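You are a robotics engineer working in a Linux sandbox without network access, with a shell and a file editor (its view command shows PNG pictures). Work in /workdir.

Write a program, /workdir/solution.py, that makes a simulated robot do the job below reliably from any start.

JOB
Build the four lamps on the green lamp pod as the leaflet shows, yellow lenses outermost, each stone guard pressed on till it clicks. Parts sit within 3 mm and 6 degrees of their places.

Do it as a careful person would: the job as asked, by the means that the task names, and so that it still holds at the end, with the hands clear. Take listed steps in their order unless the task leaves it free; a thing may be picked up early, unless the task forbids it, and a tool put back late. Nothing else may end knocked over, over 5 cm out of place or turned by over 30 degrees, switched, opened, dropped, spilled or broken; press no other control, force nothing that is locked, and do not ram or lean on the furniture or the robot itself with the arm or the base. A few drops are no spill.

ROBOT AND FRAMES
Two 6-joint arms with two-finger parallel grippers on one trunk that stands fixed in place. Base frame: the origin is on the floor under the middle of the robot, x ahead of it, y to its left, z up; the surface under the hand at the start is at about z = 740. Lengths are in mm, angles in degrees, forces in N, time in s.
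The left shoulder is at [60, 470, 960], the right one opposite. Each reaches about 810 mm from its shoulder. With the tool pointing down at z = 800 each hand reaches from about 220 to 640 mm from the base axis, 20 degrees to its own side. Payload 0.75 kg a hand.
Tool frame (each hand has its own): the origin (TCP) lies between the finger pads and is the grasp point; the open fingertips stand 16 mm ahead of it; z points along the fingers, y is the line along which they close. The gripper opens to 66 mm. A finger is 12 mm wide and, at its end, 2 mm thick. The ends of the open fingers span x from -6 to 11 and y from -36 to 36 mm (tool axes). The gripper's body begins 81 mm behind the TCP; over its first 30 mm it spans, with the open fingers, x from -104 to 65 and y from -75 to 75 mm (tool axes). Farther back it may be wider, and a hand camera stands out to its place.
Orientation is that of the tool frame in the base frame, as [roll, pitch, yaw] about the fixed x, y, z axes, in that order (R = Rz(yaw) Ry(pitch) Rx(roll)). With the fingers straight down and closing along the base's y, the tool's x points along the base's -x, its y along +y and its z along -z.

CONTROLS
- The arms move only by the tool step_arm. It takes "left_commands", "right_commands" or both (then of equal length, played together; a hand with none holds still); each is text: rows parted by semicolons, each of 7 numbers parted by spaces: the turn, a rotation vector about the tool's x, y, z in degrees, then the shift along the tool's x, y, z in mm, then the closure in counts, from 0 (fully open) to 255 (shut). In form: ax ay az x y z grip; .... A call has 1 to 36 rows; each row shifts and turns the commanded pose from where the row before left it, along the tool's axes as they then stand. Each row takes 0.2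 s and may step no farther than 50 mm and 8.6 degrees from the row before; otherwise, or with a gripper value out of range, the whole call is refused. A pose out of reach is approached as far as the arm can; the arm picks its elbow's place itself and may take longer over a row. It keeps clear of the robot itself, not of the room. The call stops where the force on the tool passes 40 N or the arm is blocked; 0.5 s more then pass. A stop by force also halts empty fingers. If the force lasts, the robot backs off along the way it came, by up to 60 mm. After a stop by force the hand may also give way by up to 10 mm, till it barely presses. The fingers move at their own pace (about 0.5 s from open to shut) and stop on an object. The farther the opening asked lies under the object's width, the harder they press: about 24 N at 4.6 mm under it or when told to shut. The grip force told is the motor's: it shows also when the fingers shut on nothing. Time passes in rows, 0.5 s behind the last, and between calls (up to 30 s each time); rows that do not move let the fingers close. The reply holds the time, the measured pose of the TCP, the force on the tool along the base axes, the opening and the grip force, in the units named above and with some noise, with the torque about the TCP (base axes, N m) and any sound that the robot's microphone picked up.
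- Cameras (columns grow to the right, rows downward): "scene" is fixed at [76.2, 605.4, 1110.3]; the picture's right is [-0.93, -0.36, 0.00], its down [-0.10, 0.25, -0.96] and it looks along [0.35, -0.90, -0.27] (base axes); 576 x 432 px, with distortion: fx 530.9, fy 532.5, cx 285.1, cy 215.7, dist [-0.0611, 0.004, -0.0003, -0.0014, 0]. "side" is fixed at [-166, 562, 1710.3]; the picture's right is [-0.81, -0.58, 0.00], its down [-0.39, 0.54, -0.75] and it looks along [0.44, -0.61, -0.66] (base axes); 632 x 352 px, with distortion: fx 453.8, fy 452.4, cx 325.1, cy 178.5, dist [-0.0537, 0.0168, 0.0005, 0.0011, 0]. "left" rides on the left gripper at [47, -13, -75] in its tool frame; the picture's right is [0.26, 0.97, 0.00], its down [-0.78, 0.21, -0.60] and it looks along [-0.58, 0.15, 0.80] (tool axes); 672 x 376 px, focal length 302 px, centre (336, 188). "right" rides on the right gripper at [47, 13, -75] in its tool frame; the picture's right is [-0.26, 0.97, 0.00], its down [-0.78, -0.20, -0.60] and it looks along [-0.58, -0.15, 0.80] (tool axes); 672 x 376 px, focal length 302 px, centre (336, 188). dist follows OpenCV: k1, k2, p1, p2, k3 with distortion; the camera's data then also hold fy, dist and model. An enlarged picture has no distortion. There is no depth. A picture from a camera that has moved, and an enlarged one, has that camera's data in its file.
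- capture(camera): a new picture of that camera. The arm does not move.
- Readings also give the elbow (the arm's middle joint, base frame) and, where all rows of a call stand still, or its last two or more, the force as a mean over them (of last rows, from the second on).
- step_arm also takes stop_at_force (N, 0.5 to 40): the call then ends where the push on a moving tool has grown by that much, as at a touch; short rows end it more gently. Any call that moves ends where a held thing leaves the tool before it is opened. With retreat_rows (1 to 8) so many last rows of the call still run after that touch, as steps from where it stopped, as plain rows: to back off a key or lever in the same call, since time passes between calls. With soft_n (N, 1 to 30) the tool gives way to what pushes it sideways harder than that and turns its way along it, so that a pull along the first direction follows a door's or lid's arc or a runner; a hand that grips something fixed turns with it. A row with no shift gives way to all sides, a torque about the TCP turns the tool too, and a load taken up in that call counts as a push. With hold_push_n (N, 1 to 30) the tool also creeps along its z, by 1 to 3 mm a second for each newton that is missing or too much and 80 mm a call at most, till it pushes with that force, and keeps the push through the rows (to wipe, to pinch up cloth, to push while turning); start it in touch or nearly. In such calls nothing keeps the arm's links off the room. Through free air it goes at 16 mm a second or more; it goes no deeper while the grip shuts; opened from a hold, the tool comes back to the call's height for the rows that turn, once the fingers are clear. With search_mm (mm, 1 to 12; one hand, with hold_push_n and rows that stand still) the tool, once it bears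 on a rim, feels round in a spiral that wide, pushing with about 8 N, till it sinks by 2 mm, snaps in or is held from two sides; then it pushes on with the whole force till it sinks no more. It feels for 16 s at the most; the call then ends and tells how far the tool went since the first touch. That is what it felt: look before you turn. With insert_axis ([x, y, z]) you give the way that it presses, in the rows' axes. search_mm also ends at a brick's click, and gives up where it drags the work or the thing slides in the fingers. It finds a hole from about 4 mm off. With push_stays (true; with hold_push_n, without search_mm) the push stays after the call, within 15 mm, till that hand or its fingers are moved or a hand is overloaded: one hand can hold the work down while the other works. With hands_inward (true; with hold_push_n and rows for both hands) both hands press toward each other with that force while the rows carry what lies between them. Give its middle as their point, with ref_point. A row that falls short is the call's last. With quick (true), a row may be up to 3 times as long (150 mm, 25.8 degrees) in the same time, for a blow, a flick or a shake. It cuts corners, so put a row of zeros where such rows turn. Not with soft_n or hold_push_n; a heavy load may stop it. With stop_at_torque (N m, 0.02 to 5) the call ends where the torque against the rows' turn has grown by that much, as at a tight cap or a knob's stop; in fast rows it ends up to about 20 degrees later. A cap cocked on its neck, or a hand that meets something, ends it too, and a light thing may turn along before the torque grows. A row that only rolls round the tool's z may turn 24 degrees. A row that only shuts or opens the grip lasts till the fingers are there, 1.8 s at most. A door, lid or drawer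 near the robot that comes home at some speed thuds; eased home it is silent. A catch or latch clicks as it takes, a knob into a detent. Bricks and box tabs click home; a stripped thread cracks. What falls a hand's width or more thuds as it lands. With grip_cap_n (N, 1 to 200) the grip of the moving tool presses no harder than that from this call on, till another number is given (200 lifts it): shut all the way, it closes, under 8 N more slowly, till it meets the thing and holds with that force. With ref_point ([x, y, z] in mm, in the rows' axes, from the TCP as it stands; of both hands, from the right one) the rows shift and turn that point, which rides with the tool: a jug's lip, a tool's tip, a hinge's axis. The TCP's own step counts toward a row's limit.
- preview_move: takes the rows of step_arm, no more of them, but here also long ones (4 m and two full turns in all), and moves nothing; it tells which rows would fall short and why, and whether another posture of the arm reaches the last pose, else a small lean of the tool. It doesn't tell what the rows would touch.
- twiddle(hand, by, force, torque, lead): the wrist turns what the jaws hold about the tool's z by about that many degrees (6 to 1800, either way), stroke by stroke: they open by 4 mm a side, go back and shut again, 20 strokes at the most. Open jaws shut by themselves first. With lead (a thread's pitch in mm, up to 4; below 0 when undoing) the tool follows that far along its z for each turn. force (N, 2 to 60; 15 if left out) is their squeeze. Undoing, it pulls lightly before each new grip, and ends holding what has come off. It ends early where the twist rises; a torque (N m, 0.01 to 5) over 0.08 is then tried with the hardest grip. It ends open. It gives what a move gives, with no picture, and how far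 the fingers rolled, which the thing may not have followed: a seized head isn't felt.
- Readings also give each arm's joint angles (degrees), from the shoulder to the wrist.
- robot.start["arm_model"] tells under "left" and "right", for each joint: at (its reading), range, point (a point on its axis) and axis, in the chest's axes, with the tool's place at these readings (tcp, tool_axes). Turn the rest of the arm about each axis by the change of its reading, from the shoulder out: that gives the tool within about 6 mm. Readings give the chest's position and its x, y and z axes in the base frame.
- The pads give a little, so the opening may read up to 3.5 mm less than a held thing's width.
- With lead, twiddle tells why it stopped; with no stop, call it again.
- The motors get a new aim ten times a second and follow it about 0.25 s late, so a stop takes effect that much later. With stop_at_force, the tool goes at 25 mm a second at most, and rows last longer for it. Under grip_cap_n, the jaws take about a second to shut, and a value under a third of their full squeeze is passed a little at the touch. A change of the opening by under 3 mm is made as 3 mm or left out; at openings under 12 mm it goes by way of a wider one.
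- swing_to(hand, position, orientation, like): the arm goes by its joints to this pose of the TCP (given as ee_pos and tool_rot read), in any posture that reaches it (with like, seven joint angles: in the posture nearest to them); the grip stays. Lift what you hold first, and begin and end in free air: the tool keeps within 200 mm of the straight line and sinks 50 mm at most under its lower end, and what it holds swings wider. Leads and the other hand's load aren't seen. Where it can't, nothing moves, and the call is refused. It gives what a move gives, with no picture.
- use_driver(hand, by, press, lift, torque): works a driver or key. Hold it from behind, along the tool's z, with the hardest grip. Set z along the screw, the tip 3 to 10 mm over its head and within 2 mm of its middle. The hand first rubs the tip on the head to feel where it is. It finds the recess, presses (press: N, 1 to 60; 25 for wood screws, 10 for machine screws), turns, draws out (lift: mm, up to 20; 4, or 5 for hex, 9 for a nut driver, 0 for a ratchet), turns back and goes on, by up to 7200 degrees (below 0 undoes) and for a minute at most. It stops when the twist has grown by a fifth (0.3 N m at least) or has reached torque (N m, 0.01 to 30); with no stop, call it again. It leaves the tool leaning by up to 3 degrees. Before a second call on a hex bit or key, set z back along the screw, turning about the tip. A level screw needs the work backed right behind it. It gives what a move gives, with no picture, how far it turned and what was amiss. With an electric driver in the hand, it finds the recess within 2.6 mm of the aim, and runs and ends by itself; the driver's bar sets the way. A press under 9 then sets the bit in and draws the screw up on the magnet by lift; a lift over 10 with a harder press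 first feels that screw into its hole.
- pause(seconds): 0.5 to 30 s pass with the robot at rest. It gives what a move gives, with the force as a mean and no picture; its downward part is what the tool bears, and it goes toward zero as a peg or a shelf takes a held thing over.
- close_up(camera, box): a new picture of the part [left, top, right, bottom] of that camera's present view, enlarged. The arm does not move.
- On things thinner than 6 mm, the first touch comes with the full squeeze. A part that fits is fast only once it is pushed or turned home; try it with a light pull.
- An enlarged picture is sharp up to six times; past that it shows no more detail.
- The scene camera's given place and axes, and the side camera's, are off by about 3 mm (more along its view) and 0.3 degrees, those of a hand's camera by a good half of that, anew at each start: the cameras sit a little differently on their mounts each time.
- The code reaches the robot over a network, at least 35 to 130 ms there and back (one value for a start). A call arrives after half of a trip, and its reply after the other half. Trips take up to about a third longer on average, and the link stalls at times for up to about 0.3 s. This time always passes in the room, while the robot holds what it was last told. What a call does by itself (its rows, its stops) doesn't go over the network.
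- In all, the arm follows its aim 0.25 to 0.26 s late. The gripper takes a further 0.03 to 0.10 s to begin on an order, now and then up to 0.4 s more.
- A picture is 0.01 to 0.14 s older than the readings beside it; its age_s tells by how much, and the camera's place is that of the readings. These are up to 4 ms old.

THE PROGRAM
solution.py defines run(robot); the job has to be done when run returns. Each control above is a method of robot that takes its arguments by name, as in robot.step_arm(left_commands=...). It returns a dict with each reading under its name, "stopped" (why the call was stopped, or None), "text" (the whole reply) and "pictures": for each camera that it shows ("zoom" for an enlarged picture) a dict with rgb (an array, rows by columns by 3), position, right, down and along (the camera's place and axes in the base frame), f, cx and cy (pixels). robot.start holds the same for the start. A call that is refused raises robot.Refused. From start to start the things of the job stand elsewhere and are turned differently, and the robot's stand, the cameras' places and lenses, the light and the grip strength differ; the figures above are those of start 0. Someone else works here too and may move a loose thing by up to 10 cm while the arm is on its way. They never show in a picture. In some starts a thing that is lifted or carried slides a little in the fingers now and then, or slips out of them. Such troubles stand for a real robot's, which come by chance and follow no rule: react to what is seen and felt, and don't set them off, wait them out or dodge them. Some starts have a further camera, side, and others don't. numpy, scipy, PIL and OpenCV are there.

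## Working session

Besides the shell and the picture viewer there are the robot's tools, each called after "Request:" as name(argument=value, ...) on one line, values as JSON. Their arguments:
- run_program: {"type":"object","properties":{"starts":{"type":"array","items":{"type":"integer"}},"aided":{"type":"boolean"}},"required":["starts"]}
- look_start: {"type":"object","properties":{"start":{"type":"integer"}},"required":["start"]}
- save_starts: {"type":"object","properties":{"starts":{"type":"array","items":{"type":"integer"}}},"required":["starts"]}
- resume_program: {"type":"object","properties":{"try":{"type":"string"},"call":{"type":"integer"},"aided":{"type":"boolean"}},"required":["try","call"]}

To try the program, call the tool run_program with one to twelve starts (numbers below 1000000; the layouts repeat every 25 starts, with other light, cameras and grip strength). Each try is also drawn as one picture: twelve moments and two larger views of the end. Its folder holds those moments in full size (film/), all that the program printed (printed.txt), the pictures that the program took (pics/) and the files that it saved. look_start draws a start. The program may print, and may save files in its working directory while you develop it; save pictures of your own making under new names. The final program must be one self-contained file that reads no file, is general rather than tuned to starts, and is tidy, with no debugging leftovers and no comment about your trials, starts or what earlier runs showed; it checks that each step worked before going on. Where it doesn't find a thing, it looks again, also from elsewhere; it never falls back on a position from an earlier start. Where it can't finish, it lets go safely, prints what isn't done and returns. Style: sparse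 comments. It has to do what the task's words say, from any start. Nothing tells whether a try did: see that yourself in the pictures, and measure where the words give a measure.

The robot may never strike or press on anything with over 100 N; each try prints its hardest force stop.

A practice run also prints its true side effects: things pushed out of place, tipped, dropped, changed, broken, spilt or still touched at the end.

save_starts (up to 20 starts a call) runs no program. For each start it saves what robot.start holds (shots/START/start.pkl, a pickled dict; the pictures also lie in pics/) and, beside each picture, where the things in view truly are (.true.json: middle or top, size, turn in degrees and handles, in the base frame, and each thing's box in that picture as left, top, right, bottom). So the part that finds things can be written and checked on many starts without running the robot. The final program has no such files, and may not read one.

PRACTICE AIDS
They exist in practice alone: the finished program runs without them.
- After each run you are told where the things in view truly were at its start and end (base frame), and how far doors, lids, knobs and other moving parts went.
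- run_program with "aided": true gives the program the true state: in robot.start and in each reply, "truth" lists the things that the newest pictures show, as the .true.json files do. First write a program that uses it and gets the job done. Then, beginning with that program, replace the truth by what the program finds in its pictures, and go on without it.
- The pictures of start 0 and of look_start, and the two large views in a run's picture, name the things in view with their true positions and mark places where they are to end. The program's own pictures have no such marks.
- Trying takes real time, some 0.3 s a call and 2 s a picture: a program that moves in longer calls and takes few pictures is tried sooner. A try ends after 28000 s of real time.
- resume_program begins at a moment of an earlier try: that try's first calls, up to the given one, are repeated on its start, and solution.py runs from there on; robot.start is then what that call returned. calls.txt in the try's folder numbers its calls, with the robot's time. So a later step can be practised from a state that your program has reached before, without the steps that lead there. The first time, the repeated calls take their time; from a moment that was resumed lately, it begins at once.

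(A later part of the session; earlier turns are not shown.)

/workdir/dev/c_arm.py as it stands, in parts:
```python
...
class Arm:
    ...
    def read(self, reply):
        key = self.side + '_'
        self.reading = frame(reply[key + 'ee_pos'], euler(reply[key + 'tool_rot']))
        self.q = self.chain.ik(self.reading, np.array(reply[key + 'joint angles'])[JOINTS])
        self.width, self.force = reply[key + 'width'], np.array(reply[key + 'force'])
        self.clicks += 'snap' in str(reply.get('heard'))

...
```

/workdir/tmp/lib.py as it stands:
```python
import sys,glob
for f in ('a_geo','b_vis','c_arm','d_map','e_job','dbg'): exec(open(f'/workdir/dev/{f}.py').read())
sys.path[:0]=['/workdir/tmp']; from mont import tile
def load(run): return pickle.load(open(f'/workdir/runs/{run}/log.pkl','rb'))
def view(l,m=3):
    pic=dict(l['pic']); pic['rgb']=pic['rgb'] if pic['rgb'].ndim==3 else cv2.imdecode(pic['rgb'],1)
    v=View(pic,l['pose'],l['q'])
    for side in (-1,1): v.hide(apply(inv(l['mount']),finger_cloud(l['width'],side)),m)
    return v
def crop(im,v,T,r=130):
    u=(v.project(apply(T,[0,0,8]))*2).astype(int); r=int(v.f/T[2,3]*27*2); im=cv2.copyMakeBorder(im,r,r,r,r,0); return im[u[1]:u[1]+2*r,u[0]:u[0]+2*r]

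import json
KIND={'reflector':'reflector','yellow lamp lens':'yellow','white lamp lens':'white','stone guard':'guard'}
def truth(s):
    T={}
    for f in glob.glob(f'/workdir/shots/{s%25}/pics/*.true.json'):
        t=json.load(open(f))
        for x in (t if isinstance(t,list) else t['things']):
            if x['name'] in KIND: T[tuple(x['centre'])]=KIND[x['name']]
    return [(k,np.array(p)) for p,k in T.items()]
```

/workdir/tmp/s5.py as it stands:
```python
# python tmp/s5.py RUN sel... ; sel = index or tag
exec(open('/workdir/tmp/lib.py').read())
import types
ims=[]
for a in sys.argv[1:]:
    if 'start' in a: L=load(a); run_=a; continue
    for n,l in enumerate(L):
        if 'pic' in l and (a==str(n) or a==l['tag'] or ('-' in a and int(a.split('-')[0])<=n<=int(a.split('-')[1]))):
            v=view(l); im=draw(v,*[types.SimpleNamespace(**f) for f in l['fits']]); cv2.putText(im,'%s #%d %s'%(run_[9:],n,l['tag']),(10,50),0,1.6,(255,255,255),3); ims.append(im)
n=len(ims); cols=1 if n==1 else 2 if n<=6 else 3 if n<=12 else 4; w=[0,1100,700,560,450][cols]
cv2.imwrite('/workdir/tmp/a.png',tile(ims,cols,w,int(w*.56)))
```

View /workdir/tmp/a.png

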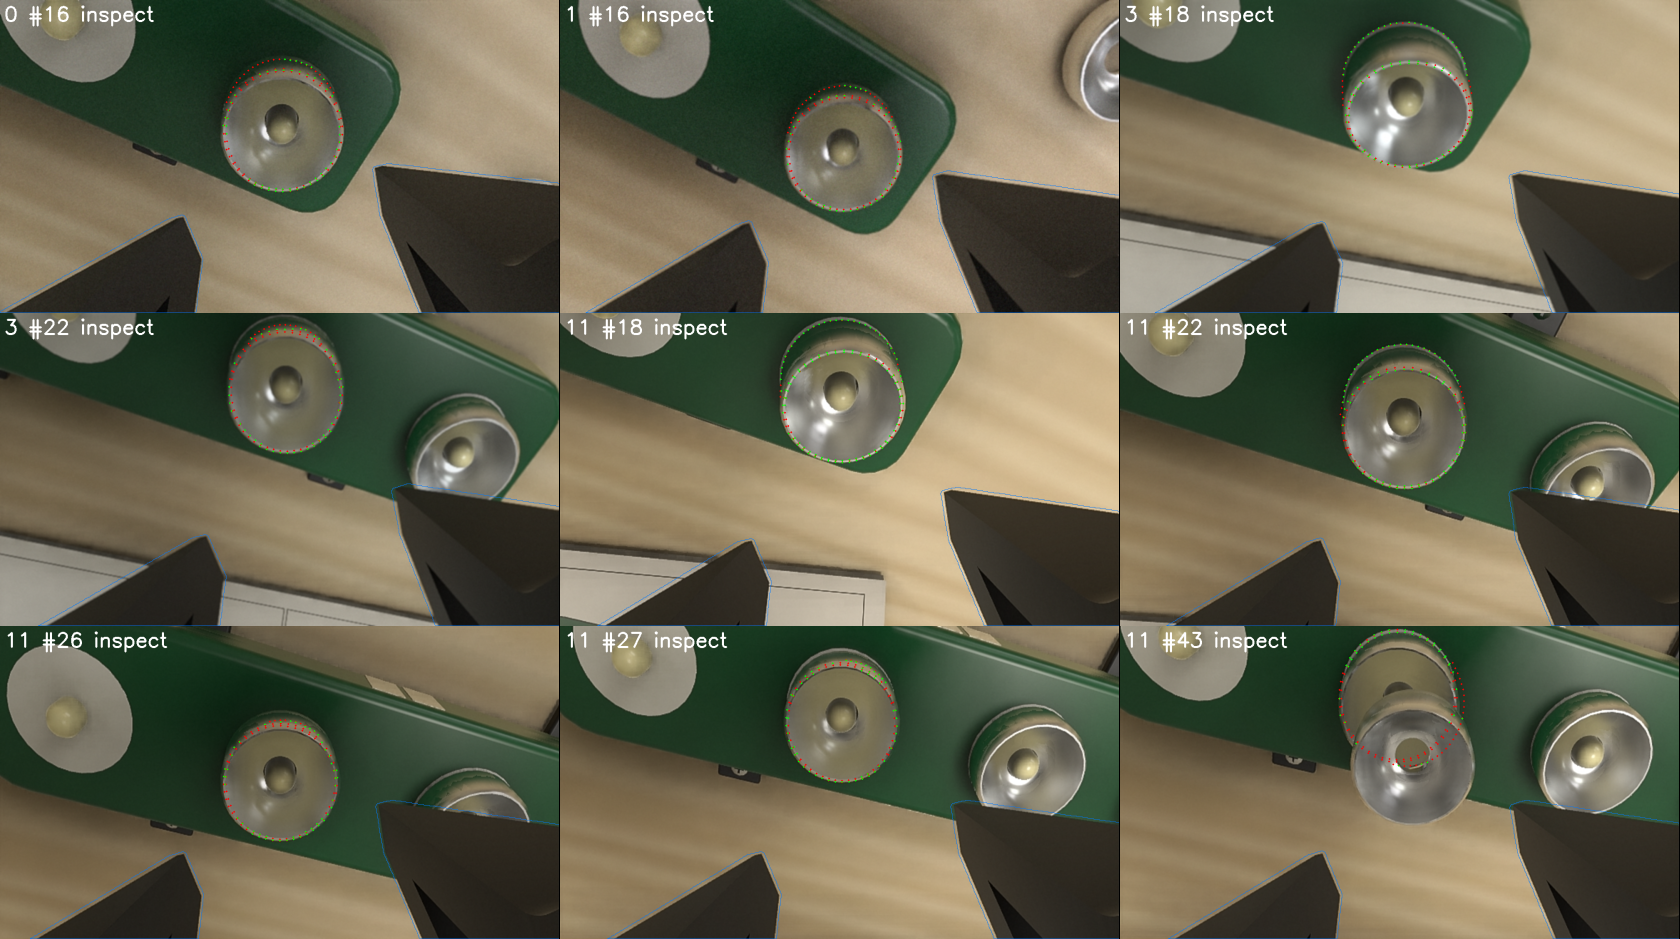

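```bash
cd /workdir && python - <<'E'
exec(open('/workdir/tmp/lib.py').read())
for r in ('022_start16','022_start12'):
    for n,l in enumerate(load(r)[:25 if '12' in r else 14]):
        if 'q' in l: print(r[4:],n,l['tag'],l['q'],l['wood'])
E
grep -B3 "UPSET" runs/022_start7/log.txt | cut -c1-150; grep "PUT\|calibr\|set_down\|pick [rl][ie][gf]h\?t" runs/022_start7/log.txt | cut -c1-150; grep -B4 "UPSET\|survey" runs/022_start18/log.txt | grep -v "^      " | cut -c1-190;  python tmp/s5.py 022_start16 1 8 9 10 022_start7 $(grep -B1 "UPSET" runs/022_start7/log.txt | grep -o "#[0-9]*" | tr -d '#') 022_start18 $(grep -B1 "UPSET" runs/022_start18/log.txt | grep -o "#[0-9]*" | tr -d '#')
```

```text
start16 0 spot_pod [46.2  4.4 86.4  4.  95.3 31.6] None
start16 1 spot_pod [46.2  4.4 86.4  4.  95.4 31.6] None
start16 2 see_pod [46.2  4.4 86.4  4.  95.4 31.7] None
start16 3 see_pod [ 48.4  19.1  91.5 -13.1  61.   62. ] [0.4 0.1]
start16 4 see_pod [39.7 20.9 92.3 -1.5 56.4 13.2] [0.4 0.1]
start16 5 see_pod [ 30.8  13.5 107.1  14.7  41.8 -35.5] [0.4 0.1]
start16 6 see_pod [ 37.4 -33.2 163.8  48.7   2.6 -50.5] [0.4 0.1]
start16 7 see_pod [ 42.5  35.5  87.3 -13.   44.9  35.6] [0.4 0.1]
start16 8 see_pod [ 40.   58.1  17.5   0.6 114.    4.7] [0.4 0.1]
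start16 9 survey [ 40.   58.4  17.    0.6 114.    4.7] [0.4 0.1]
start16 10 survey [ 39.9  62.   10.    0.7 117.6   4.3] [0.4 0.1]
start16 11 survey [ 39.7  59.9  14.6   0.6 115.2   4.3] [0.4 0.1]
start16 12 survey [ 39.7  61.4  11.6   0.7 116.4   4.3] [0.4 0.1]
start16 13 survey [ 39.5  61.6  13.3   0.7 115.1   4.1] [0.4 0.1]
start12 0 spot_pod [46.1  5.  85.6  3.8 95.9 31.1] None
start12 1 spot_pod [46.1  5.  85.6  3.8 95.9 31.1] None
start12 2 see_pod [46.1  5.  85.6  3.8 95.9 31.1] None
start12 3 see_pod [ 37.4  62.3  11.2 -14.5  95.9  47.1] [0.3 0.1]
start12 4 see_pod [30.2 60.3 18.1 -3.9 90.3 11.9] [0.3 0.1]
start12 5 see_pod [ 23.9  46.2  53.    7.7  63.8 -26.2] [0.3 0.1]
start12 6 see_pod [ 26.3  45.8  68.9   5.2  34.4 -10.5] [0.3 0.1]
start12 7 see_pod [ 31.6  63.   29.  -11.3  71.2  31.1] [0.3 0.1]
start12 8 see_pod [ 31.2  28.4  30.7  -2.1 108.8   4.2] [0.3 0.1]
start12 9 survey [ 58.6  18.6  64.6   8.6 107.5  45.7] [0.3 0.1]
start12 10 survey [ 19.5  16.9  68.1  -0.1 110.6   5.1] [0.3 0.1]
start12 11 survey [70.7 30.9 45.1 -4.7 96.3 20.2] [0.3 0.1]
start12 12 survey [ 36.2  29.6  48.   -5.3 117.3 -14.9] [0.3 0.1]
start12 13 survey [45.1 29.5 47.  -0.5 94.7 -4.7] [0.3 0.1]
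start12 14 survey [51.9 -6.6 97.   0.2 92.3 37.2] [0.3 0.1]
start12 15 survey [ 0.5 12.6 90.3  2.6 92.  15.1] [0.3 0.1]
start12 16 survey [ 48.8  35.3  37.5  -9.6 103.6  61.3] [0.3 0.1]
start12 17 pick [ 30.3  11.4 125.9  34.1   6.5 -34.3] [0.3 0.1]
start12 18 see_pod [30.5 51.3 42.1 -3.9 75.6 10.4] [0.3 0.1]
start12 19 survey [57.5 18.1 79.5 11.5 90.9 71.2] [0.3 0.1]
start12 20 pick [ 35.8  19.1 128.9   9.9   3.3  -5. ] [0.3 0.1]
start12 21 see_pod [ 33.6  69.3  12.   -1.8 106.1  28. ] [0.3 0.1]
start12 22 survey [ 39.9  18.1  72.5   9.4 123.5   7.8] [0.3 0.1]
start12 23 pick [ 41.8  23.3  67.5  15.9 125.5  15.8] [0.3 0.1]
start12 24 see_pod [29.9 50.6 43.  -4.1 74.8 11.5] [0.3 0.1]
PUT reflector 1 call 77 pod [ 569.5 -138.7    0.6] t 106
  pick right reflector [458.7  73.4 740.6] turn 0 lean 28
   #23 pick reflector [466.5  91.6 747.1] tilt 0.0 cov 0.09 1.00
UPSET the reflector is not where it was call 79
--
   #58 see_held yellow [ 579.6 -202.7  791.7] tilt 10.2 cov 0.99 0.80
   held moved [ 0.2  0.1 -0.2  0.1  0.2 -0. ]
   #58 aim_at reflector [ 588.6 -201.7  760. ] tilt 0.0 cov 0.67 0.18
UPSET lamp 1 is not where it was call 239
--
   #80 see_held guard [ 578.6 -199.1  793.5] tilt 6.3 cov 0.85 0.87
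   held moved [0.1 0.  0.2 0.1 0.3 0. ]
   #80 aim_at yellow [ 592.2 -195.   766.6] tilt 0.0 cov 1.00 0.29
UPSET lamp 1 is not where it was call 373
 calibrated right [ 0.   0.3 -0.1  3.2 -0.7 -0.8] 7 [ 561.  -148.9  760.     0.     0.     0.6]
PUT reflector 3 call 29 pod [ 561.  -148.9    0.6] t 38
  pick right reflector [452.5 -33.3 740.7] turn 0 lean 20
PUT reflector 2 call 52 pod [ 561.6 -146.2    0.6] t 70
  pick right reflector [363.6  21.4 740.7] turn 0 lean 12
PUT reflector 1 call 77 pod [ 569.5 -138.7    0.6] t 106
  pick right reflector [458.7  73.4 740.6] turn 0 lean 28
PUT reflector 1 call 85 pod [ 569.2 -137.7   -2.5] t 125
  pick right reflector [385.8  42.1 740.6] turn 0 lean 12
PUT reflector 0 call 109 pod [ 576.3 -131.2   -2.5] t 157
  pick right reflector [369.  136.7 740.9] turn 0 lean 28
PUT yellow 3 call 135 pod [ 580.  -124.7    2.6] t 201
  pick right yellow [ 383.9 -172.6  738.2] turn 0 lean 16
PUT white 2 call 154 pod [ 578.8 -124.7    2.6] t 231
  pick right white [ 562.4 -342.2  739.1] turn 0 lean 8
PUT white 1 call 175 pod [ 581.9 -122.9    2.6] t 262
  pick right white [319.3 -67.8 737.5] turn 0 lean 4
PUT yellow 0 call 195 pod [ 584.1 -120.7    2.6] t 293
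 calibrated left [-0.1 -0.5  1.2  0.1 -0.8 -3. ] 6 [ 584.1 -120.7  760.     0.     0.     2.6]
  pick left yellow [592.7  75.1 738.8] turn 0 lean 20
  set_down [420.  -28.9 740. ] turn 0
  pick right yellow [420.8 -30.3 740. ] turn 0 lean 4
  set_down [ 540.  -268.9  740. ] turn 0
PUT yellow 0 call 251 pod [ 584.  -120.4    3.1] t 372
  pick right yellow [ 540.7 -268.2  738.7] turn 0 lean 4
PUT guard 3 call 272 pod [ 584.6 -120.1    3.7] t 401
  pick right guard [ 471.6 -200.3  739. ] turn 0 lean 20
PUT guard 2 call 300 pod [ 585.1 -118.8    3.7] t 464
  pick right guard [ 423.9 -270.1  739.6] turn 0 lean 12
PUT guard 1 call 330 pod [ 585.7 -116.     3.7] t 540
  pick right guard [ 434.9 -420.   739.2] turn 0 lean 8
PUT guard 0 call 363 pod [ 586.4 -114.2    3.7] t 613
  pick right guard [525.1   6.2 738.1] turn -15 lean 24
  set_down [ 520.  -208.9  740. ] turn 0
PUT guard 0 call 384 pod [ 586.8 -113.6    3.8] t 641
  pick right guard [ 518.6 -205.4  738.1] turn 0 lean 8
   #5 see_pod [ 455.1 -200.6  759.5] tilt 0.4 cov 1.00 0.85
   #6 see_pod [ 455.4 -200.6  760. ] tilt 0.0 cov 1.00 1.00
   #7 see_pod [ 455.3 -199.2  760.2] tilt 0.4 cov 0.99 0.98
 calibrated right [ 0.   0.   0.6  3.6 -0.1 -2.2] 6 [ 456.4 -200.3  760.     0.     0.     0.7]
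 survey g(264,-444) r(207,53) r(530,-85) y(498,-440) r(295,-198) g(304,-260) g(303,-323) r(319,3) w(348,-130) w(377,-236) y(266,-111) g(381,-311)
--
   #21 inspect reflector [ 463.2 -165.9  759.3] tilt 10.5 cov 0.44 1.00
UPSET the reflector did not seat call 77
   #22 see_pod [ 460.2 -193.5  760.9] tilt 0.6 cov 0.70 0.75
 survey g(264,-444) y(498,-440) g(304,-260) g(303,-323) g(381,-311) r(531,-85) w(378,-235) w(349,-130) y(266,-110) r(207,54)
--
  place turn 0 [ 460.9 -166.5  760. ]
   #25 see_held reflector [ 459.2 -167.6  802.9] tilt 0.5 cov 0.71 0.77
   held moved [ 0.7  0.1 -0.3  0.1 -0.4 -0. ]
   #25 aim_at socket [ 464.8 -165.1  760. ] tilt 0.0 cov 0.45 0.60
UPSET lamp 3 is not where it was call 92
  set_down [500.  -40.3 740. ] turn 0
   #26 see_held reflector [499.4 -38.5 765.4] tilt 1.5 cov 0.67 0.77
   held moved [-0.2  0.   0.2  0.3  1.4  0. ]
   #27 see_pod [ 460.3 -193.5  761. ] tilt 0.5 cov 0.71 0.77
 survey y(498,-440) y(266,-110) r(207,54) r(501,-40) w(350,-128) w(379,-234) g(382,-309) g(305,-260) g(303,-323) g(264,-443)
--
   #36 inspect reflector [ 465.3 -216.7  762.1] tilt 14.0 cov 0.45 1.00
UPSET the reflector did not seat call 150
   #37 see_pod [ 462.6 -191.7  760.7] tilt 0.4 cov 0.56 0.79
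 survey y(498,-440) y(266,-110) g(264,-443) w(350,-128) w(379,-234) g(382,-309) g(304,-260) g(303,-322)
PUT reflector 1 call 156 pod [ 462.6 -191.7   -1.4] t 197
 survey g(382,-309) w(378,-235) w(349,-130) g(304,-260) g(303,-323) y(266,-110) y(502,-441) g(266,-442)
 survey g(304,-260) g(382,-309) w(349,-130) w(377,-236) y(266,-111) y(503,-441) g(266,-442) g(305,-321)
 survey g(382,-310) w(378,-235) y(266,-110) y(503,-440) g(266,-442) g(304,-321) g(305,-257) w(349,-129)
 survey w(378,-235) w(350,-129) y(502,-441) g(265,-442) r(505,-144) g(381,-311) g(304,-261) g(303,-324) y(266,-110)
UPSET no reflector was found within reach call 218
   #70 see_pod [ 462.7 -191.7  760.4] tilt 0.7 cov 0.59 0.90
 survey g(265,-442) r(505,-144) g(304,-261) g(303,-324) y(500,-442) g(382,-310) w(379,-235) w(350,-129) y(267,-108)
PUT reflector 1 call 224 pod [ 462.7 -191.7   -1.4] t 263
  pick right reflector [ 505.6 -144.4  740.7] turn -30 lean 0
   #72 pick reflector [ 502.4 -143.4  739.5] tilt 0.2 cov 0.15 1.00
UPSET the reflector is not where it was call 226
   #73 see_pod [ 462.7 -191.7  760.6] tilt 0.7 cov 0.60 0.80
 survey g(304,-261) g(303,-324) y(500,-442) g(382,-310) w(378,-235) w(350,-130) y(267,-108) g(264,-444)
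```

View /workdir/tmp/a.png

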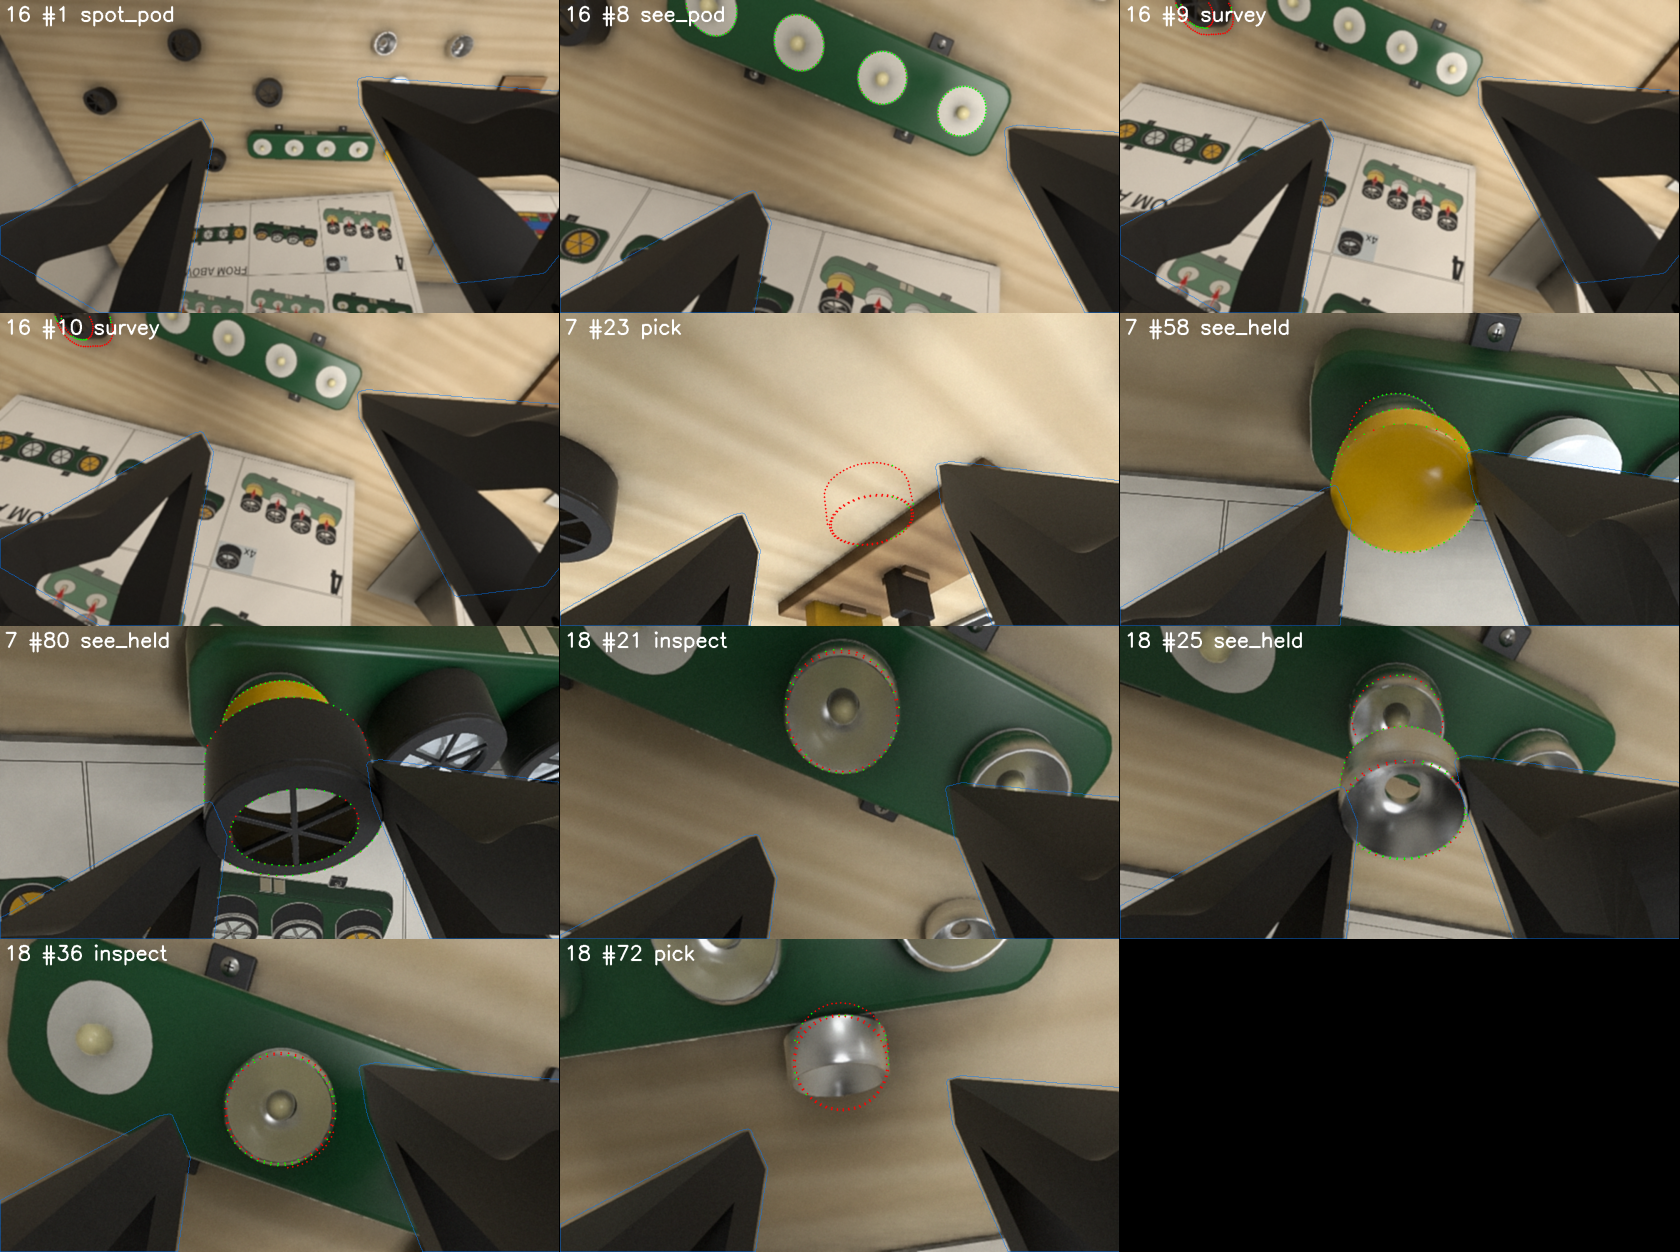

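```bash
cd /workdir && awk '/PUT reflector 2/,/PUT reflector 1 call 77/' runs/022_start7/log.txt | cut -c1-110 | tail -n +4; awk '/PUT reflector 1 call 85/,/PUT yellow 3/' runs/022_start7/log.txt | cut -c1-110 | grep "^      \|inspect\|aim_at"; grep -n "out of reach" -A3 runs/022_start16/calls.txt | head -5; sed -n 12,14p runs/022_start16/calls.txt | cut -c1-600
```

```text
   grasped 29.10 [-2.6  0.  -0.4  0.3  0.6  0.1] lag [ 0.3  0.1  0.1  0.  -0.7  0.2]
  place turn 0 [ 561.3 -119.2  760. ]
   #20 see_held reflector [ 561.5 -119.5  809.5] tilt 1.1 cov 0.62 0.79
   held moved [0.4 0.  0.5 0.3 0.2 0. ]
   #20 aim_at socket [ 562.3 -118.3  760.1] tilt 0.0 cov 1.00 0.81
       place [-7.3 -1.7 18.5] [-15.7  -0.7   2. ] 29.10 0
   #21 see_held reflector [ 558.  -123.3  778.2] tilt 1.1 cov 0.70 0.81
   held moved [ 0.3  0.  -0.3  0.1 -1.2  0. ]
       place [-2.  -0.2 16. ] [-16.5  -0.    1.9] 29.10 0
       place [-2.4 -0.3 13.7] [-13.6  -0.6   1.8] 29.10 0
       place [-0.3  0.2 10.5] [-16.2  -1.2   1.5] 29.10 0
       place [0.3 0.3 6.3] [-15.5   0.2   2.7] 29.10 0
       seat [3.8 0.7 6.1] [ 1.8 -0.3  2. ] 29.10 0
       seat [4.9 0.7 4.5] [-6.  -0.3  2.2] 29.10 0
       seat [7.5 0.8 4.9] [ 0.6 -1.1  2.9] 29.10 0
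       seat [8.9 0.9 3.5] [-7.8  0.2  2.7] 29.10 0
       seat [10.2  1.1  1. ] [ 0.9 -0.5  3.1] 29.10 0
       seat [10.4  0.9 -0.2] [-3.3 -0.4  4.3] 29.10 0
   #22 inspect reflector [ 569.2 -111.7  761. ] tilt 2.7 cov 0.69 1.00
PUT reflector 1 call 77 pod [ 569.5 -138.7    0.6] t 106
   #27 aim_at socket [ 568.5 -164.7  760.2] tilt 0.0 cov 1.00 0.67
       place [-6.9 -1.4 20.3] [-13.3  -0.8   1.3] 28.80 0
       place [-3.8 -0.6 14.6] [-13.6  -1.3   1.7] 28.80 0
       place [-1.2 -0.2 13. ] [-14.3  -1.6   2.4] 28.80 0
       place [-0.6  0.8 10.7] [-12.3  -0.7   2.8] 28.80 0
       place [0.6 0.8 7.4] [-13.7  -1.    2.8] 28.80 0
       seat [1.5 0.9 7.3] [-12.6   0.1   4.3] 28.80 0
       seat [3.6 1.3 7.2] [-6.2  1.4  3.6] 28.80 0
       seat [4.8 1.3 7.3] [-14.4  -0.9   4.3] 28.80 0
       seat [6.8 1.6 7.3] [-13.6  -0.1   6.2] 28.80 0
       seat [9.8 1.9 7.6] [-2.7 -0.4  4.1] 28.80 0
       seat [11.   2.3  7.1] [-10.1   0.2   4.3] 28.80 0
   #29 inspect reflector [ 575.1 -158.2  760.4] tilt 2.2 cov 0.68 1.00
   #31 aim_at socket [ 575.3 -211.7  760.2] tilt 0.0 cov 1.00 0.62
       place [-9.1  0.4 20. ] [-9.1 -0.3  2.9] 28.50 0
       place [-3.2  0.4 17.2] [-9.8  1.   2. ] 28.50 0
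       place [-2.3  0.5 11.9] [-9.7 -0.3  3.5] 28.50 0
       place [-0.3  0.8 10.7] [-9.7  0.2  2.1] 28.50 0
       place [1.9 0.8 8.3] [-9.8  1.1  3.1] 28.50 0
       seat [3.8 0.5 8.4] [-8.7 -0.3  5.4] 28.50 0
       seat [5.9 0.4 8.5] [-10.3  -0.2   7.1] 28.50 0
       seat [7.7 0.7 8.8] [-6.7  0.1  5.2] 28.50 0
       seat [9.2 0.8 8.5] [-10.6   0.4   6.5] 28.50 0
       seat [11.   0.9  8.4] [-7.6 -1.   5.9] 28.50 0
       seat [13.1  1.   8.4] [-6.8  0.8  5.1] 28.50 0
   #33 inspect reflector [ 585.1 -206.5  760. ] tilt 1.3 cov 0.65 0.58
12 18.5 s step_arm
13 18.6 s close_up
14 22.6 s step_arm
```

```bash
cd /workdir && wc -l dev/*.py && cat build.sh && cat dev/a_geo.py dev/b_vis.py
```

```text
   113 dev/a_geo.py
    53 dev/arm1.py
   303 dev/b_vis.py
    33 dev/base0.py
   214 dev/c_arm.py
    76 dev/d_map.py
    69 dev/dbg.py
    84 dev/e0.py
   100 dev/e1.py
    36 dev/e2.py
    70 dev/e3.py
    12 dev/e4.py
    14 dev/e5.py
    98 dev/e6.py
   117 dev/e7.py
   116 dev/e8.py
    45 dev/e9.py
   438 dev/e_job.py
    24 dev/kin.py
  2015 total
#!/bin/sh
cd /workdir
cat dev/a_geo.py dev/b_vis.py dev/c_arm.py dev/d_map.py dev/e_job.py > solution.py
[ "$1" = final ] || cat dev/dbg.py $2 >> solution.py
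python -c "import ast;ast.parse(open('/workdir/solution.py').read())" && wc -l solution.py
import cv2
import numpy as np
from scipy.ndimage import binary_opening, distance_transform_edt, map_coordinates
from scipy.optimize import least_squares
from scipy.spatial.transform import Rotation

UP = np.array([0., 0., 1.])
TABLE = 740.
POD_TOP = TABLE + 20
POD_LENGTH = 218.
SOCKETS = np.array([-81., -27., 27., 81.])
JOINTS = [0, 1, 3, 4, 5, 6]
norm = np.linalg.norm


def rot(v):
    return cv2.Rodrigues(np.radians(np.asarray(v, float)))[0]


def rotvec(R):
    return Rotation.from_matrix(R).as_rotvec(degrees=True)


def spin(angle):
    return rot([0, 0, angle])


def euler(angles):
    return Rotation.from_euler('xyz', angles, degrees=True).as_matrix()


def frame(p=(0, 0, 0), R=np.eye(3)):
    T = np.eye(4)
    T[:3, :3], T[:3, 3] = R, p
    return T


def twist(d):
    return frame(d[:3], rot(d[3:]))


def untwist(T):
    return np.r_[T[:3, 3], rotvec(T[:3, :3])]


def inv(T):
    return frame(-T[:3, 3] @ T[:3, :3], T[:3, :3].T)


def apply(T, X):
    return np.asarray(X) @ T[:3, :3].T + T[:3, 3]


def moved(T, d):
    return frame(T[:3, 3] + d, T[:3, :3])


def attitude(azimuth, lean):
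    """Fingers down, their tips leaning out toward the azimuth."""
    return spin(azimuth) @ rot([0, 180 - lean, 0])


def heading(T):
    return np.degrees(np.arctan2(-T[0, 1], T[1, 1]))


def leaning(T):
    return np.degrees(np.arcsin(-T[2, 0]))


def tilt(T):
    return np.degrees(np.arccos(np.clip(T[2, 2], -1, 1)))


def ring(r, h, n=48):
    a = np.linspace(0, 2 * np.pi, n, endpoint=False)
    return np.c_[r * np.cos(a), r * np.sin(a), np.full(n, float(h))]


class Chain:
    def __init__(self, model, chest):
        self.at = np.array(model['at'])[JOINTS]
        self.range = np.array(model['range'])[JOINTS]
        self.points = np.array(model['point'])[JOINTS] + chest
        axes = np.array(model['axis'])[JOINTS]
        self.axes = axes / norm(axes, axis=1)[:, None]
        self.tool = frame(np.array(model['tcp']) + chest, Rotation.from_matrix(np.array(model['tool_axes']).T).as_matrix())

    def links(self, q):
        T, axes, points = np.eye(4), [], []
        for a, p, d in zip(self.axes, self.points, q - self.at):
            axes.append(T[:3, :3] @ a)
            points.append(apply(T, p))
            R = rot(a * d)
            T = T @ frame(p - R @ p, R)
        return T @ self.tool, np.array(axes), np.array(points)

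    def fk(self, q):
        return self.links(q)[0]

    def ik(self, goal, q):
        q = np.array(q, float)
        for _ in range(40):
            T, axes, points = self.links(q)
            jac = np.vstack([np.radians(np.cross(axes, T[:3, 3] - points)).T, axes.T])
            error = np.r_[goal[:3, 3] - T[:3, 3], rotvec(goal[:3, :3] @ T[:3, :3].T)]
            step = np.linalg.solve(jac.T @ jac + 1e-4 * np.eye(6), jac.T @ error)
            size = abs(step).max()
            q += step * min(1, 20 / max(size, 1e-9))
            if size < 1e-3:
                break
        return q


# Colour weights whose sum falls across an edge from inside to outside; ANY takes either sense.
GAMMA = 2.2
ANY = (0, 0, 0)
DARK = (-.4, -.4, -.4)
RED = (1, 0, 0)
BLUE = (0, 0, 1)
AMBER = (.6, .2, -1)
BLACK = (.35, -1, -.1)


class Shape:
    """A body of revolution: its convex profile and further circles that show as edges."""

    def __init__(self, profile, contrast, circles, clear_up_to=99):
        self.contrast, self.circles, self.clear_up_to = contrast, circles, clear_up_to
        self.radius = max(r for r, h in profile)
        self.height = max(h for r, h in profile)
        self.cloud = np.vstack([ring(r, h, 64) for r, h in profile])

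    def outline(self, T):
        cam = apply(T, self.cloud)
        flat = (cam[:, :2] / cam[:, 2:] * 1000).astype(np.float32)
        hull = cv2.convexHull(flat, returnPoints=False).ravel()
        hull = np.r_[hull, hull[0]]
        length = np.r_[0, np.cumsum(norm(np.diff(flat[hull], axis=0), axis=1))]
        at = np.linspace(0, length[-1], 72, endpoint=False)
        X = np.column_stack([np.interp(at, length, self.cloud[hull, i]) for i in range(3)])
        clear = X[:, 2] < self.clear_up_to
        parts = [(X[clear], (np.roll(X, -1, 0) - np.roll(X, 1, 0))[clear], self.contrast)]
        eye = inv(T)[:3, 3]
        for r, h, near_only, contrast in self.circles:
            X = ring(r, h)
            if near_only:
                X = X[X[:, :2] @ eye[:2] > r * r + .25 * r * norm(eye[:2])]
            parts.append((X, np.cross(X, UP) * np.sign(eye[2] - h), contrast))
        return parts


class Flat:
    """Fixed edges, each as points, directions and contrast."""

    radius, height = 5, 10

    def __init__(self, parts):
        self.parts = parts

    def outline(self, T):
        return self.parts


class Lamps:
    """The pod's four places, each showing what was last put on it."""

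    def __init__(self, tops):
        self.tops = tops

    def outline(self, T):
        parts = []
        for y, kind in zip(SOCKETS, self.tops):
            offset = np.array([0, y, SEAT[kind]])
            parts += [(X + offset, along, contrast) for X, along, contrast in SHAPES[kind].outline(T @ frame(offset))]
        return parts


def finger_edges(width, side):
    """The tip's corners and the directions of the two edges that run back from them."""
    y = side * width / 2
    return (np.array([8.35, y + side * 2.6, 15.7]), np.array([.207, side * .414, -1]),
            np.array([8.35, y, 15.7]), np.array([-1.3, y, 15.8]), np.array([-.356, side * .097, -1]))


def finger_outline(width):
    parts = []
    for side in (-1, 1):
        outer, along_outer, near, far, along_far = finger_edges(width, side)
        for start, span, n, sense in ((outer, along_outer * 30, 24, 1), (far, along_far * 45, 24, -1), (near, far - near, 8, -1)):
            k = np.linspace(.15, .85, n)[:, None]
            parts.append((start + k * span, np.tile(span * sense * side, (n, 1)), DARK))
    return Flat(parts)


def finger_cloud(width, side, length=62):
    outer, along_outer, near, far, along_far = finger_edges(width, side)
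    inner = np.array([.207, side * .097, -1])
    back = np.array([-.356, side * .414, -1])
    return np.array([outer, near, far, outer + length * along_outer, near + length * inner,
                     far + length * along_far, far + length * back])


LENS = [(17.45, 0)] + [(r, 12 - 3 * (r / 17.45) ** 2) for r in (17.45, 15, 12, 8, 2)]
SHAPES = {
    'socket': Flat([(ring(15, 0), np.cross(ring(15, 0), UP), RED)]),
    'reflector': Shape([(14.5, 0), (14.95, .5), (14.95, 12.3), (14.3, 13)], ANY, [(14.3, 13, False, BLUE), (13.8, 13, False, DARK)], 11.5),
    'yellow': Shape(LENS, AMBER, [(17.45, 9, True, ANY)]),
    'white': Shape(LENS, ANY, [(17.45, 9, True, BLUE)]),
    'guard': Shape([(20.4, 0), (20.85, .5), (20.85, 20.5), (20.4, 21)], BLACK, [(15, 21, False, ANY)]),
}
# Heights of the parts' bases over the pod's top, and of the rims that the next part has to pass.
SEAT = {'socket': 0, 'reflector': 0, 'yellow': 6.5, 'white': 6.5, 'guard': 0}
RIM = {'socket': 9, 'reflector': 13, 'yellow': 15.5, 'white': 15.5}


class Fit:
    def __init__(self, view, local, cover, seen, cov, edges):
        self.local, self.cover, self.seen, self.cov, self.edges = local, cover, seen, cov, edges
        self.world = view.pose @ local
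        self.p = self.world[:3, 3]


class View:
    """One picture of a hand camera, with the camera's pose and what the fingers hide."""

    def __init__(self, picture, pose, q):
        self.pose, self.q = pose, q
        self.f = picture['f']
        self.centre = np.array([picture['cx'], picture['cy']]) - .5
        self.raw = picture['rgb']
        self.light = cv2.GaussianBlur((self.raw.astype(np.float32) / 255) ** GAMMA, (0, 0), .8)
        self.rgb = 255 * self.light ** (1 / GAMMA)
        self.size = np.array(self.raw.shape[1::-1])
        self.noise = 1.5 + 2 * np.median(norm(self.rgb[2:] - self.rgb[:-2], axis=2))
        self.hidden = np.zeros(self.raw.shape[:2], np.uint8)

    def hull(self, cloud):
        return cv2.convexHull(np.clip(self.project(cloud), -5000, 5000).astype(np.int32))

    def hide(self, cloud, margin):
        hull = self.hull(cloud)
        cv2.fillConvexPoly(self.hidden, hull, 1)
        cv2.polylines(self.hidden, [hull], True, 1, 2 * margin)

    def project(self, cam):
        return cam[..., :2] / np.maximum(cam[..., 2:], 1) * self.f + self.centre

    def pixel(self, X):
        return self.project(apply(inv(self.pose), X))

    def ground(self, uv, z):
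        uv = np.asarray(uv, float)
        rays = np.concatenate([(uv - self.centre) / self.f, np.ones_like(uv[..., :1])], -1) @ self.pose[:3, :3].T
        return self.pose[:3, 3] + rays * (z - self.pose[2, 3]) / np.minimum(rays[..., 2:], -.05)

    def visible(self, uv):
        inside = ((uv > 3) & (uv < self.size - 4)).all(-1)
        at = np.clip(uv, 0, self.size - 1).astype(int)
        return inside & (self.hidden[at[..., 1], at[..., 0]] == 0)

    def sample(self, uv, linear=False):
        uv = uv.astype(np.float32)
        return cv2.remap(self.light if linear else self.rgb, uv[..., 0], uv[..., 1], cv2.INTER_LINEAR, borderMode=cv2.BORDER_REPLICATE)

    def tones(self, uv=None):
        """Warmth, greenness and brightness, as logarithms."""
        rgb = self.rgb if uv is None else self.sample(uv[None])[0]
        return np.log(rgb + 4) @ np.array([[1, -1, 0], [0, 2, 1], [-1, -1, 0]], np.float32)

    def sharpen(self, uv, normal):
        """Edge points moved to where the light, which blurs linearly, changes most."""
        s = np.arange(-2, 2.1, .5)
        for _ in range(2):
            line = uv[:, None] + s[:, None] * normal[:, None]
            drop = self.sample(line - .5 * normal[:, None], True) - self.sample(line + .5 * normal[:, None], True)
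            drop = (drop * drop[:, 3:6].sum(1, keepdims=True)).sum(2)
            w = np.maximum(drop - .4 * drop.max(1, keepdims=True), 1e-12)
            uv = uv + normal * np.clip(w @ s / w.sum(1), -.6, .6)[:, None]
        return uv

    def strength(self, uv, normal, contrast, reach=1.):
        drop = self.sample(uv - reach * normal) - self.sample(uv + reach * normal)
        return np.where(contrast.any(-1), (drop * contrast).sum(-1), .7 * norm(drop, axis=-1))

    def outline(self, model, T):
        parts = model.outline(T)
        X = np.vstack([p[0] for p in parts])
        along = np.vstack([p[1] for p in parts])
        contrast = np.vstack([np.tile(p[2], (len(p[0]), 1)) for p in parts]).astype(np.float32)
        uv = self.project(apply(T, X))
        d = self.project(apply(T, X + .01 * along)) - uv
        return X, uv, np.c_[d[:, 1], -d[:, 0]] / (norm(d, axis=1)[:, None] + 1e-9), contrast

    def search(self, model, T, steps):
        """The best supported of the poses T @ step."""
        X, _, normal, contrast = self.outline(model, T)
        poses, scores = T @ steps, []
        for batch in np.array_split(poses, 1 + len(poses) // 4000):
            uv = self.project(X @ batch[:, :3, :3].transpose(0, 2, 1) + batch[:, None, :3, 3])
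            edge = np.maximum(self.strength(uv, normal, contrast, 2.), 0)
            scores.append(np.where(self.visible(uv), edge / (edge + 3 * self.noise), .3).mean(1))
        return poses[np.concatenate(scores).argmax()]

    def fit(self, model, prior, sigma, start=None, ranges=(6, 4, 2.5, 2)):
        """Pull the model's outline onto the edges. Poses are in the camera's frame; sigma is in the body's."""
        T = prior if start is None else start
        weight = np.diag(np.asarray(sigma, float) ** -2)
        for reach in ranges:
            X, uv, normal, contrast = self.outline(model, T)
            shown = self.visible(uv)
            s = np.arange(-reach - 1.5, reach + 1.6, .5)
            line = uv[:, None] + s[:, None] * normal[:, None]
            edge = self.strength(line, normal[:, None], contrast[:, None]) * self.visible(line)
            peak = (edge[:, 1:-1] >= edge[:, :-2]) & (edge[:, 1:-1] > edge[:, 2:]) & (edge[:, :-2] * edge[:, 2:] > 0)
            merit = np.sqrt(np.maximum(edge[:, 1:-1], 0)) * peak * np.exp(-.5 * (s[1:-1] / reach) ** 2)
            i, rows = merit.argmax(1) + 1, np.arange(len(X))
            b = edge[rows, i]
            found = shown & (merit.max(1) > 0) & (b > self.noise)
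            target = self.sharpen(line[rows, i], normal)
            X, normal, target, trust = X[found], normal[found], target[found], (b / (b + 2 * self.noise))[found]

            def gaps(pose):
                return ((self.project(apply(pose, X)) - target) * normal).sum(1)

            for scale in (reach, reach / 2, reach / 4):
                gap = gaps(T)
                jac = np.column_stack([(gaps(T @ twist(d)) - gap) / .01 for d in .01 * np.eye(6)])
                w = trust / (1 + (gap / scale) ** 2) ** 2
                cov = np.linalg.inv(jac.T * w @ jac + weight)
                T = T @ twist(-cov @ (jac.T * w @ gap + weight @ untwist(inv(prior) @ T)))
        good = abs(gaps(T)) < 1
        return Fit(self, T, good.sum() / max(shown.sum(), 1), shown.mean(), cov, (uv[shown], target[good]))


def grid(*spans):
    """Poses over all combinations of (half range, step) along and about the axes."""
    axes = [np.arange(-round(r / s), round(r / s) + 1) * s for r, s in spans] + [[0]] * (6 - len(spans))
    d = np.stack(np.meshgrid(*axes), -1).reshape(-1, 6)
    steps = np.tile(np.eye(4), (len(d), 1, 1))
    steps[:, :3, :3] = Rotation.from_rotvec(d[:, 3:], degrees=True).as_matrix()
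    steps[:, :3, 3] = d[:, :3]
    return steps


def find_pod(view):
    """The rough pose of the nearest green bar of the pod's size that lies on wood, and that wood's colour."""
    r, g, b = view.rgb.transpose(2, 0, 1)
    green = ((g > 1.25 * r + 3) & (g > 1.05 * b)).astype(np.uint8)
    green = cv2.morphologyEx(green, cv2.MORPH_CLOSE, np.ones((3, 3)))
    found = []
    for contour in cv2.findContours(green, cv2.RETR_EXTERNAL, cv2.CHAIN_APPROX_NONE)[0]:
        centre, sides, turn = cv2.minAreaRect(view.ground(contour[:, 0], TABLE + 11)[:, :2].astype(np.float32))
        scale = max(sides) / POD_LENGTH
        if .85 < scale < 1.2 and 42 < min(sides) / scale < 90 and view.visible(contour[:, 0]).mean() > .96:
            turn = (turn + 90 * (sides[0] > sides[1]) + 90) % 180 - 90
            eye = view.pose[:3, 3]
            T = frame(eye + (np.r_[centre, TABLE + 11] - eye) / scale + 9 * UP, spin(turn))
            around = np.array([[x, y, -20] for x in (-60, -50, -40, 55) for y in range(-110, 111, 10)])
            wood = np.median(view.tones(view.pixel(apply(T, around))), 0)[:2]
            if wood[0] > .15:
                found.append((T, wood))
    return min(found, key=lambda f: f[0][0, 3], default=(None, None))


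class Sorting:
    """A view's pixels sorted by colour, as told against the table's."""

    def __init__(self, view, wood):
        self.view = view
        tone = view.tones()
        like = (abs(tone[..., :2] - wood) < [.13, .1]).all(2) & (view.hidden == 0) & (view.rgb[..., 1] > 50)
        warm, green, bright = (tone - (np.median(tone[like], 0) if like.any() else [*wood, 5])).transpose(2, 0, 1)
        self.bare = (abs(warm) < .14) & (abs(green) < .1) & (bright > -.65) & (bright < .4)
        self.amber = (warm > .45) & (green > 0)
        self.dark = (bright < -.45) & (warm < .2) & (green < .2) & ~self.bare
        self.pale = (bright > -.45) & (warm < -.1) & (green < .2)

    def share(self, mask, X):
        uv = self.view.pixel(X)
        at = uv[self.view.visible(uv)].round().astype(int)
        return mask[at[:, 1], at[:, 0]].mean() if len(at) else 0

    def kind_at(self, T):
        """What the colours say that a part at pose T is."""
        top = apply(T, np.vstack([ring(r, 11, 24) for r in (3, 6, 9, 12)]))
        if self.share(self.amber, top) > .65:
            return 'yellow'
        if self.share(self.dark, top) > .65:
            return 'guard'
        bright = self.view.tones(self.view.pixel(top))[:, 2]
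        pale, mottled = self.share(self.pale, top), np.median(abs(bright - np.roll(bright, 3))) > .05
        return 'reflector' if mottled and pale > .3 else 'white' if pale > .8 else None

    def blobs(self):
        """Where on the table patches of about a part's size lie."""
        view, found = self.view, []
        for mask in (~self.bare, self.amber, self.dark, self.pale):
            mask = cv2.morphologyEx((mask & (view.hidden == 0)).astype(np.uint8), cv2.MORPH_CLOSE, np.ones((3, 3)))
            for contour in cv2.findContours(mask, cv2.RETR_LIST, cv2.CHAIN_APPROX_NONE)[0]:
                centre, sides, _ = cv2.minAreaRect(view.ground(contour[:, 0], TABLE + 9)[:, :2].astype(np.float32))
                if min(sides) > 20 and max(sides) < 80 and all(norm(centre - p[:2]) > 8 for p in found):
                    found.append(np.r_[centre, TABLE])
        return found

    def identify(self, p):
        """The kind and place of the loose part near p, or None."""
        view, kind = self.view, self.kind_at(frame(p))
        if kind:
            shape = SHAPES[kind]
            start = view.search(shape, inv(view.pose) @ frame(p), grid((6, 1), (6, 1)))
            fit = view.fit(shape, start, [5, 5, 5, 1, 1, .01], ranges=(3, 2, 1.5))
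            cover = fit.cover + .3 * (kind == 'reflector')
            free = max(self.share(self.bare, fit.p + ring(shape.radius + gap, 4)) for gap in (14, 22))
            if fit.seen > .75 and min(cover, free) > .55 and cover + free > 1.4:
                return kind, fit.p
```

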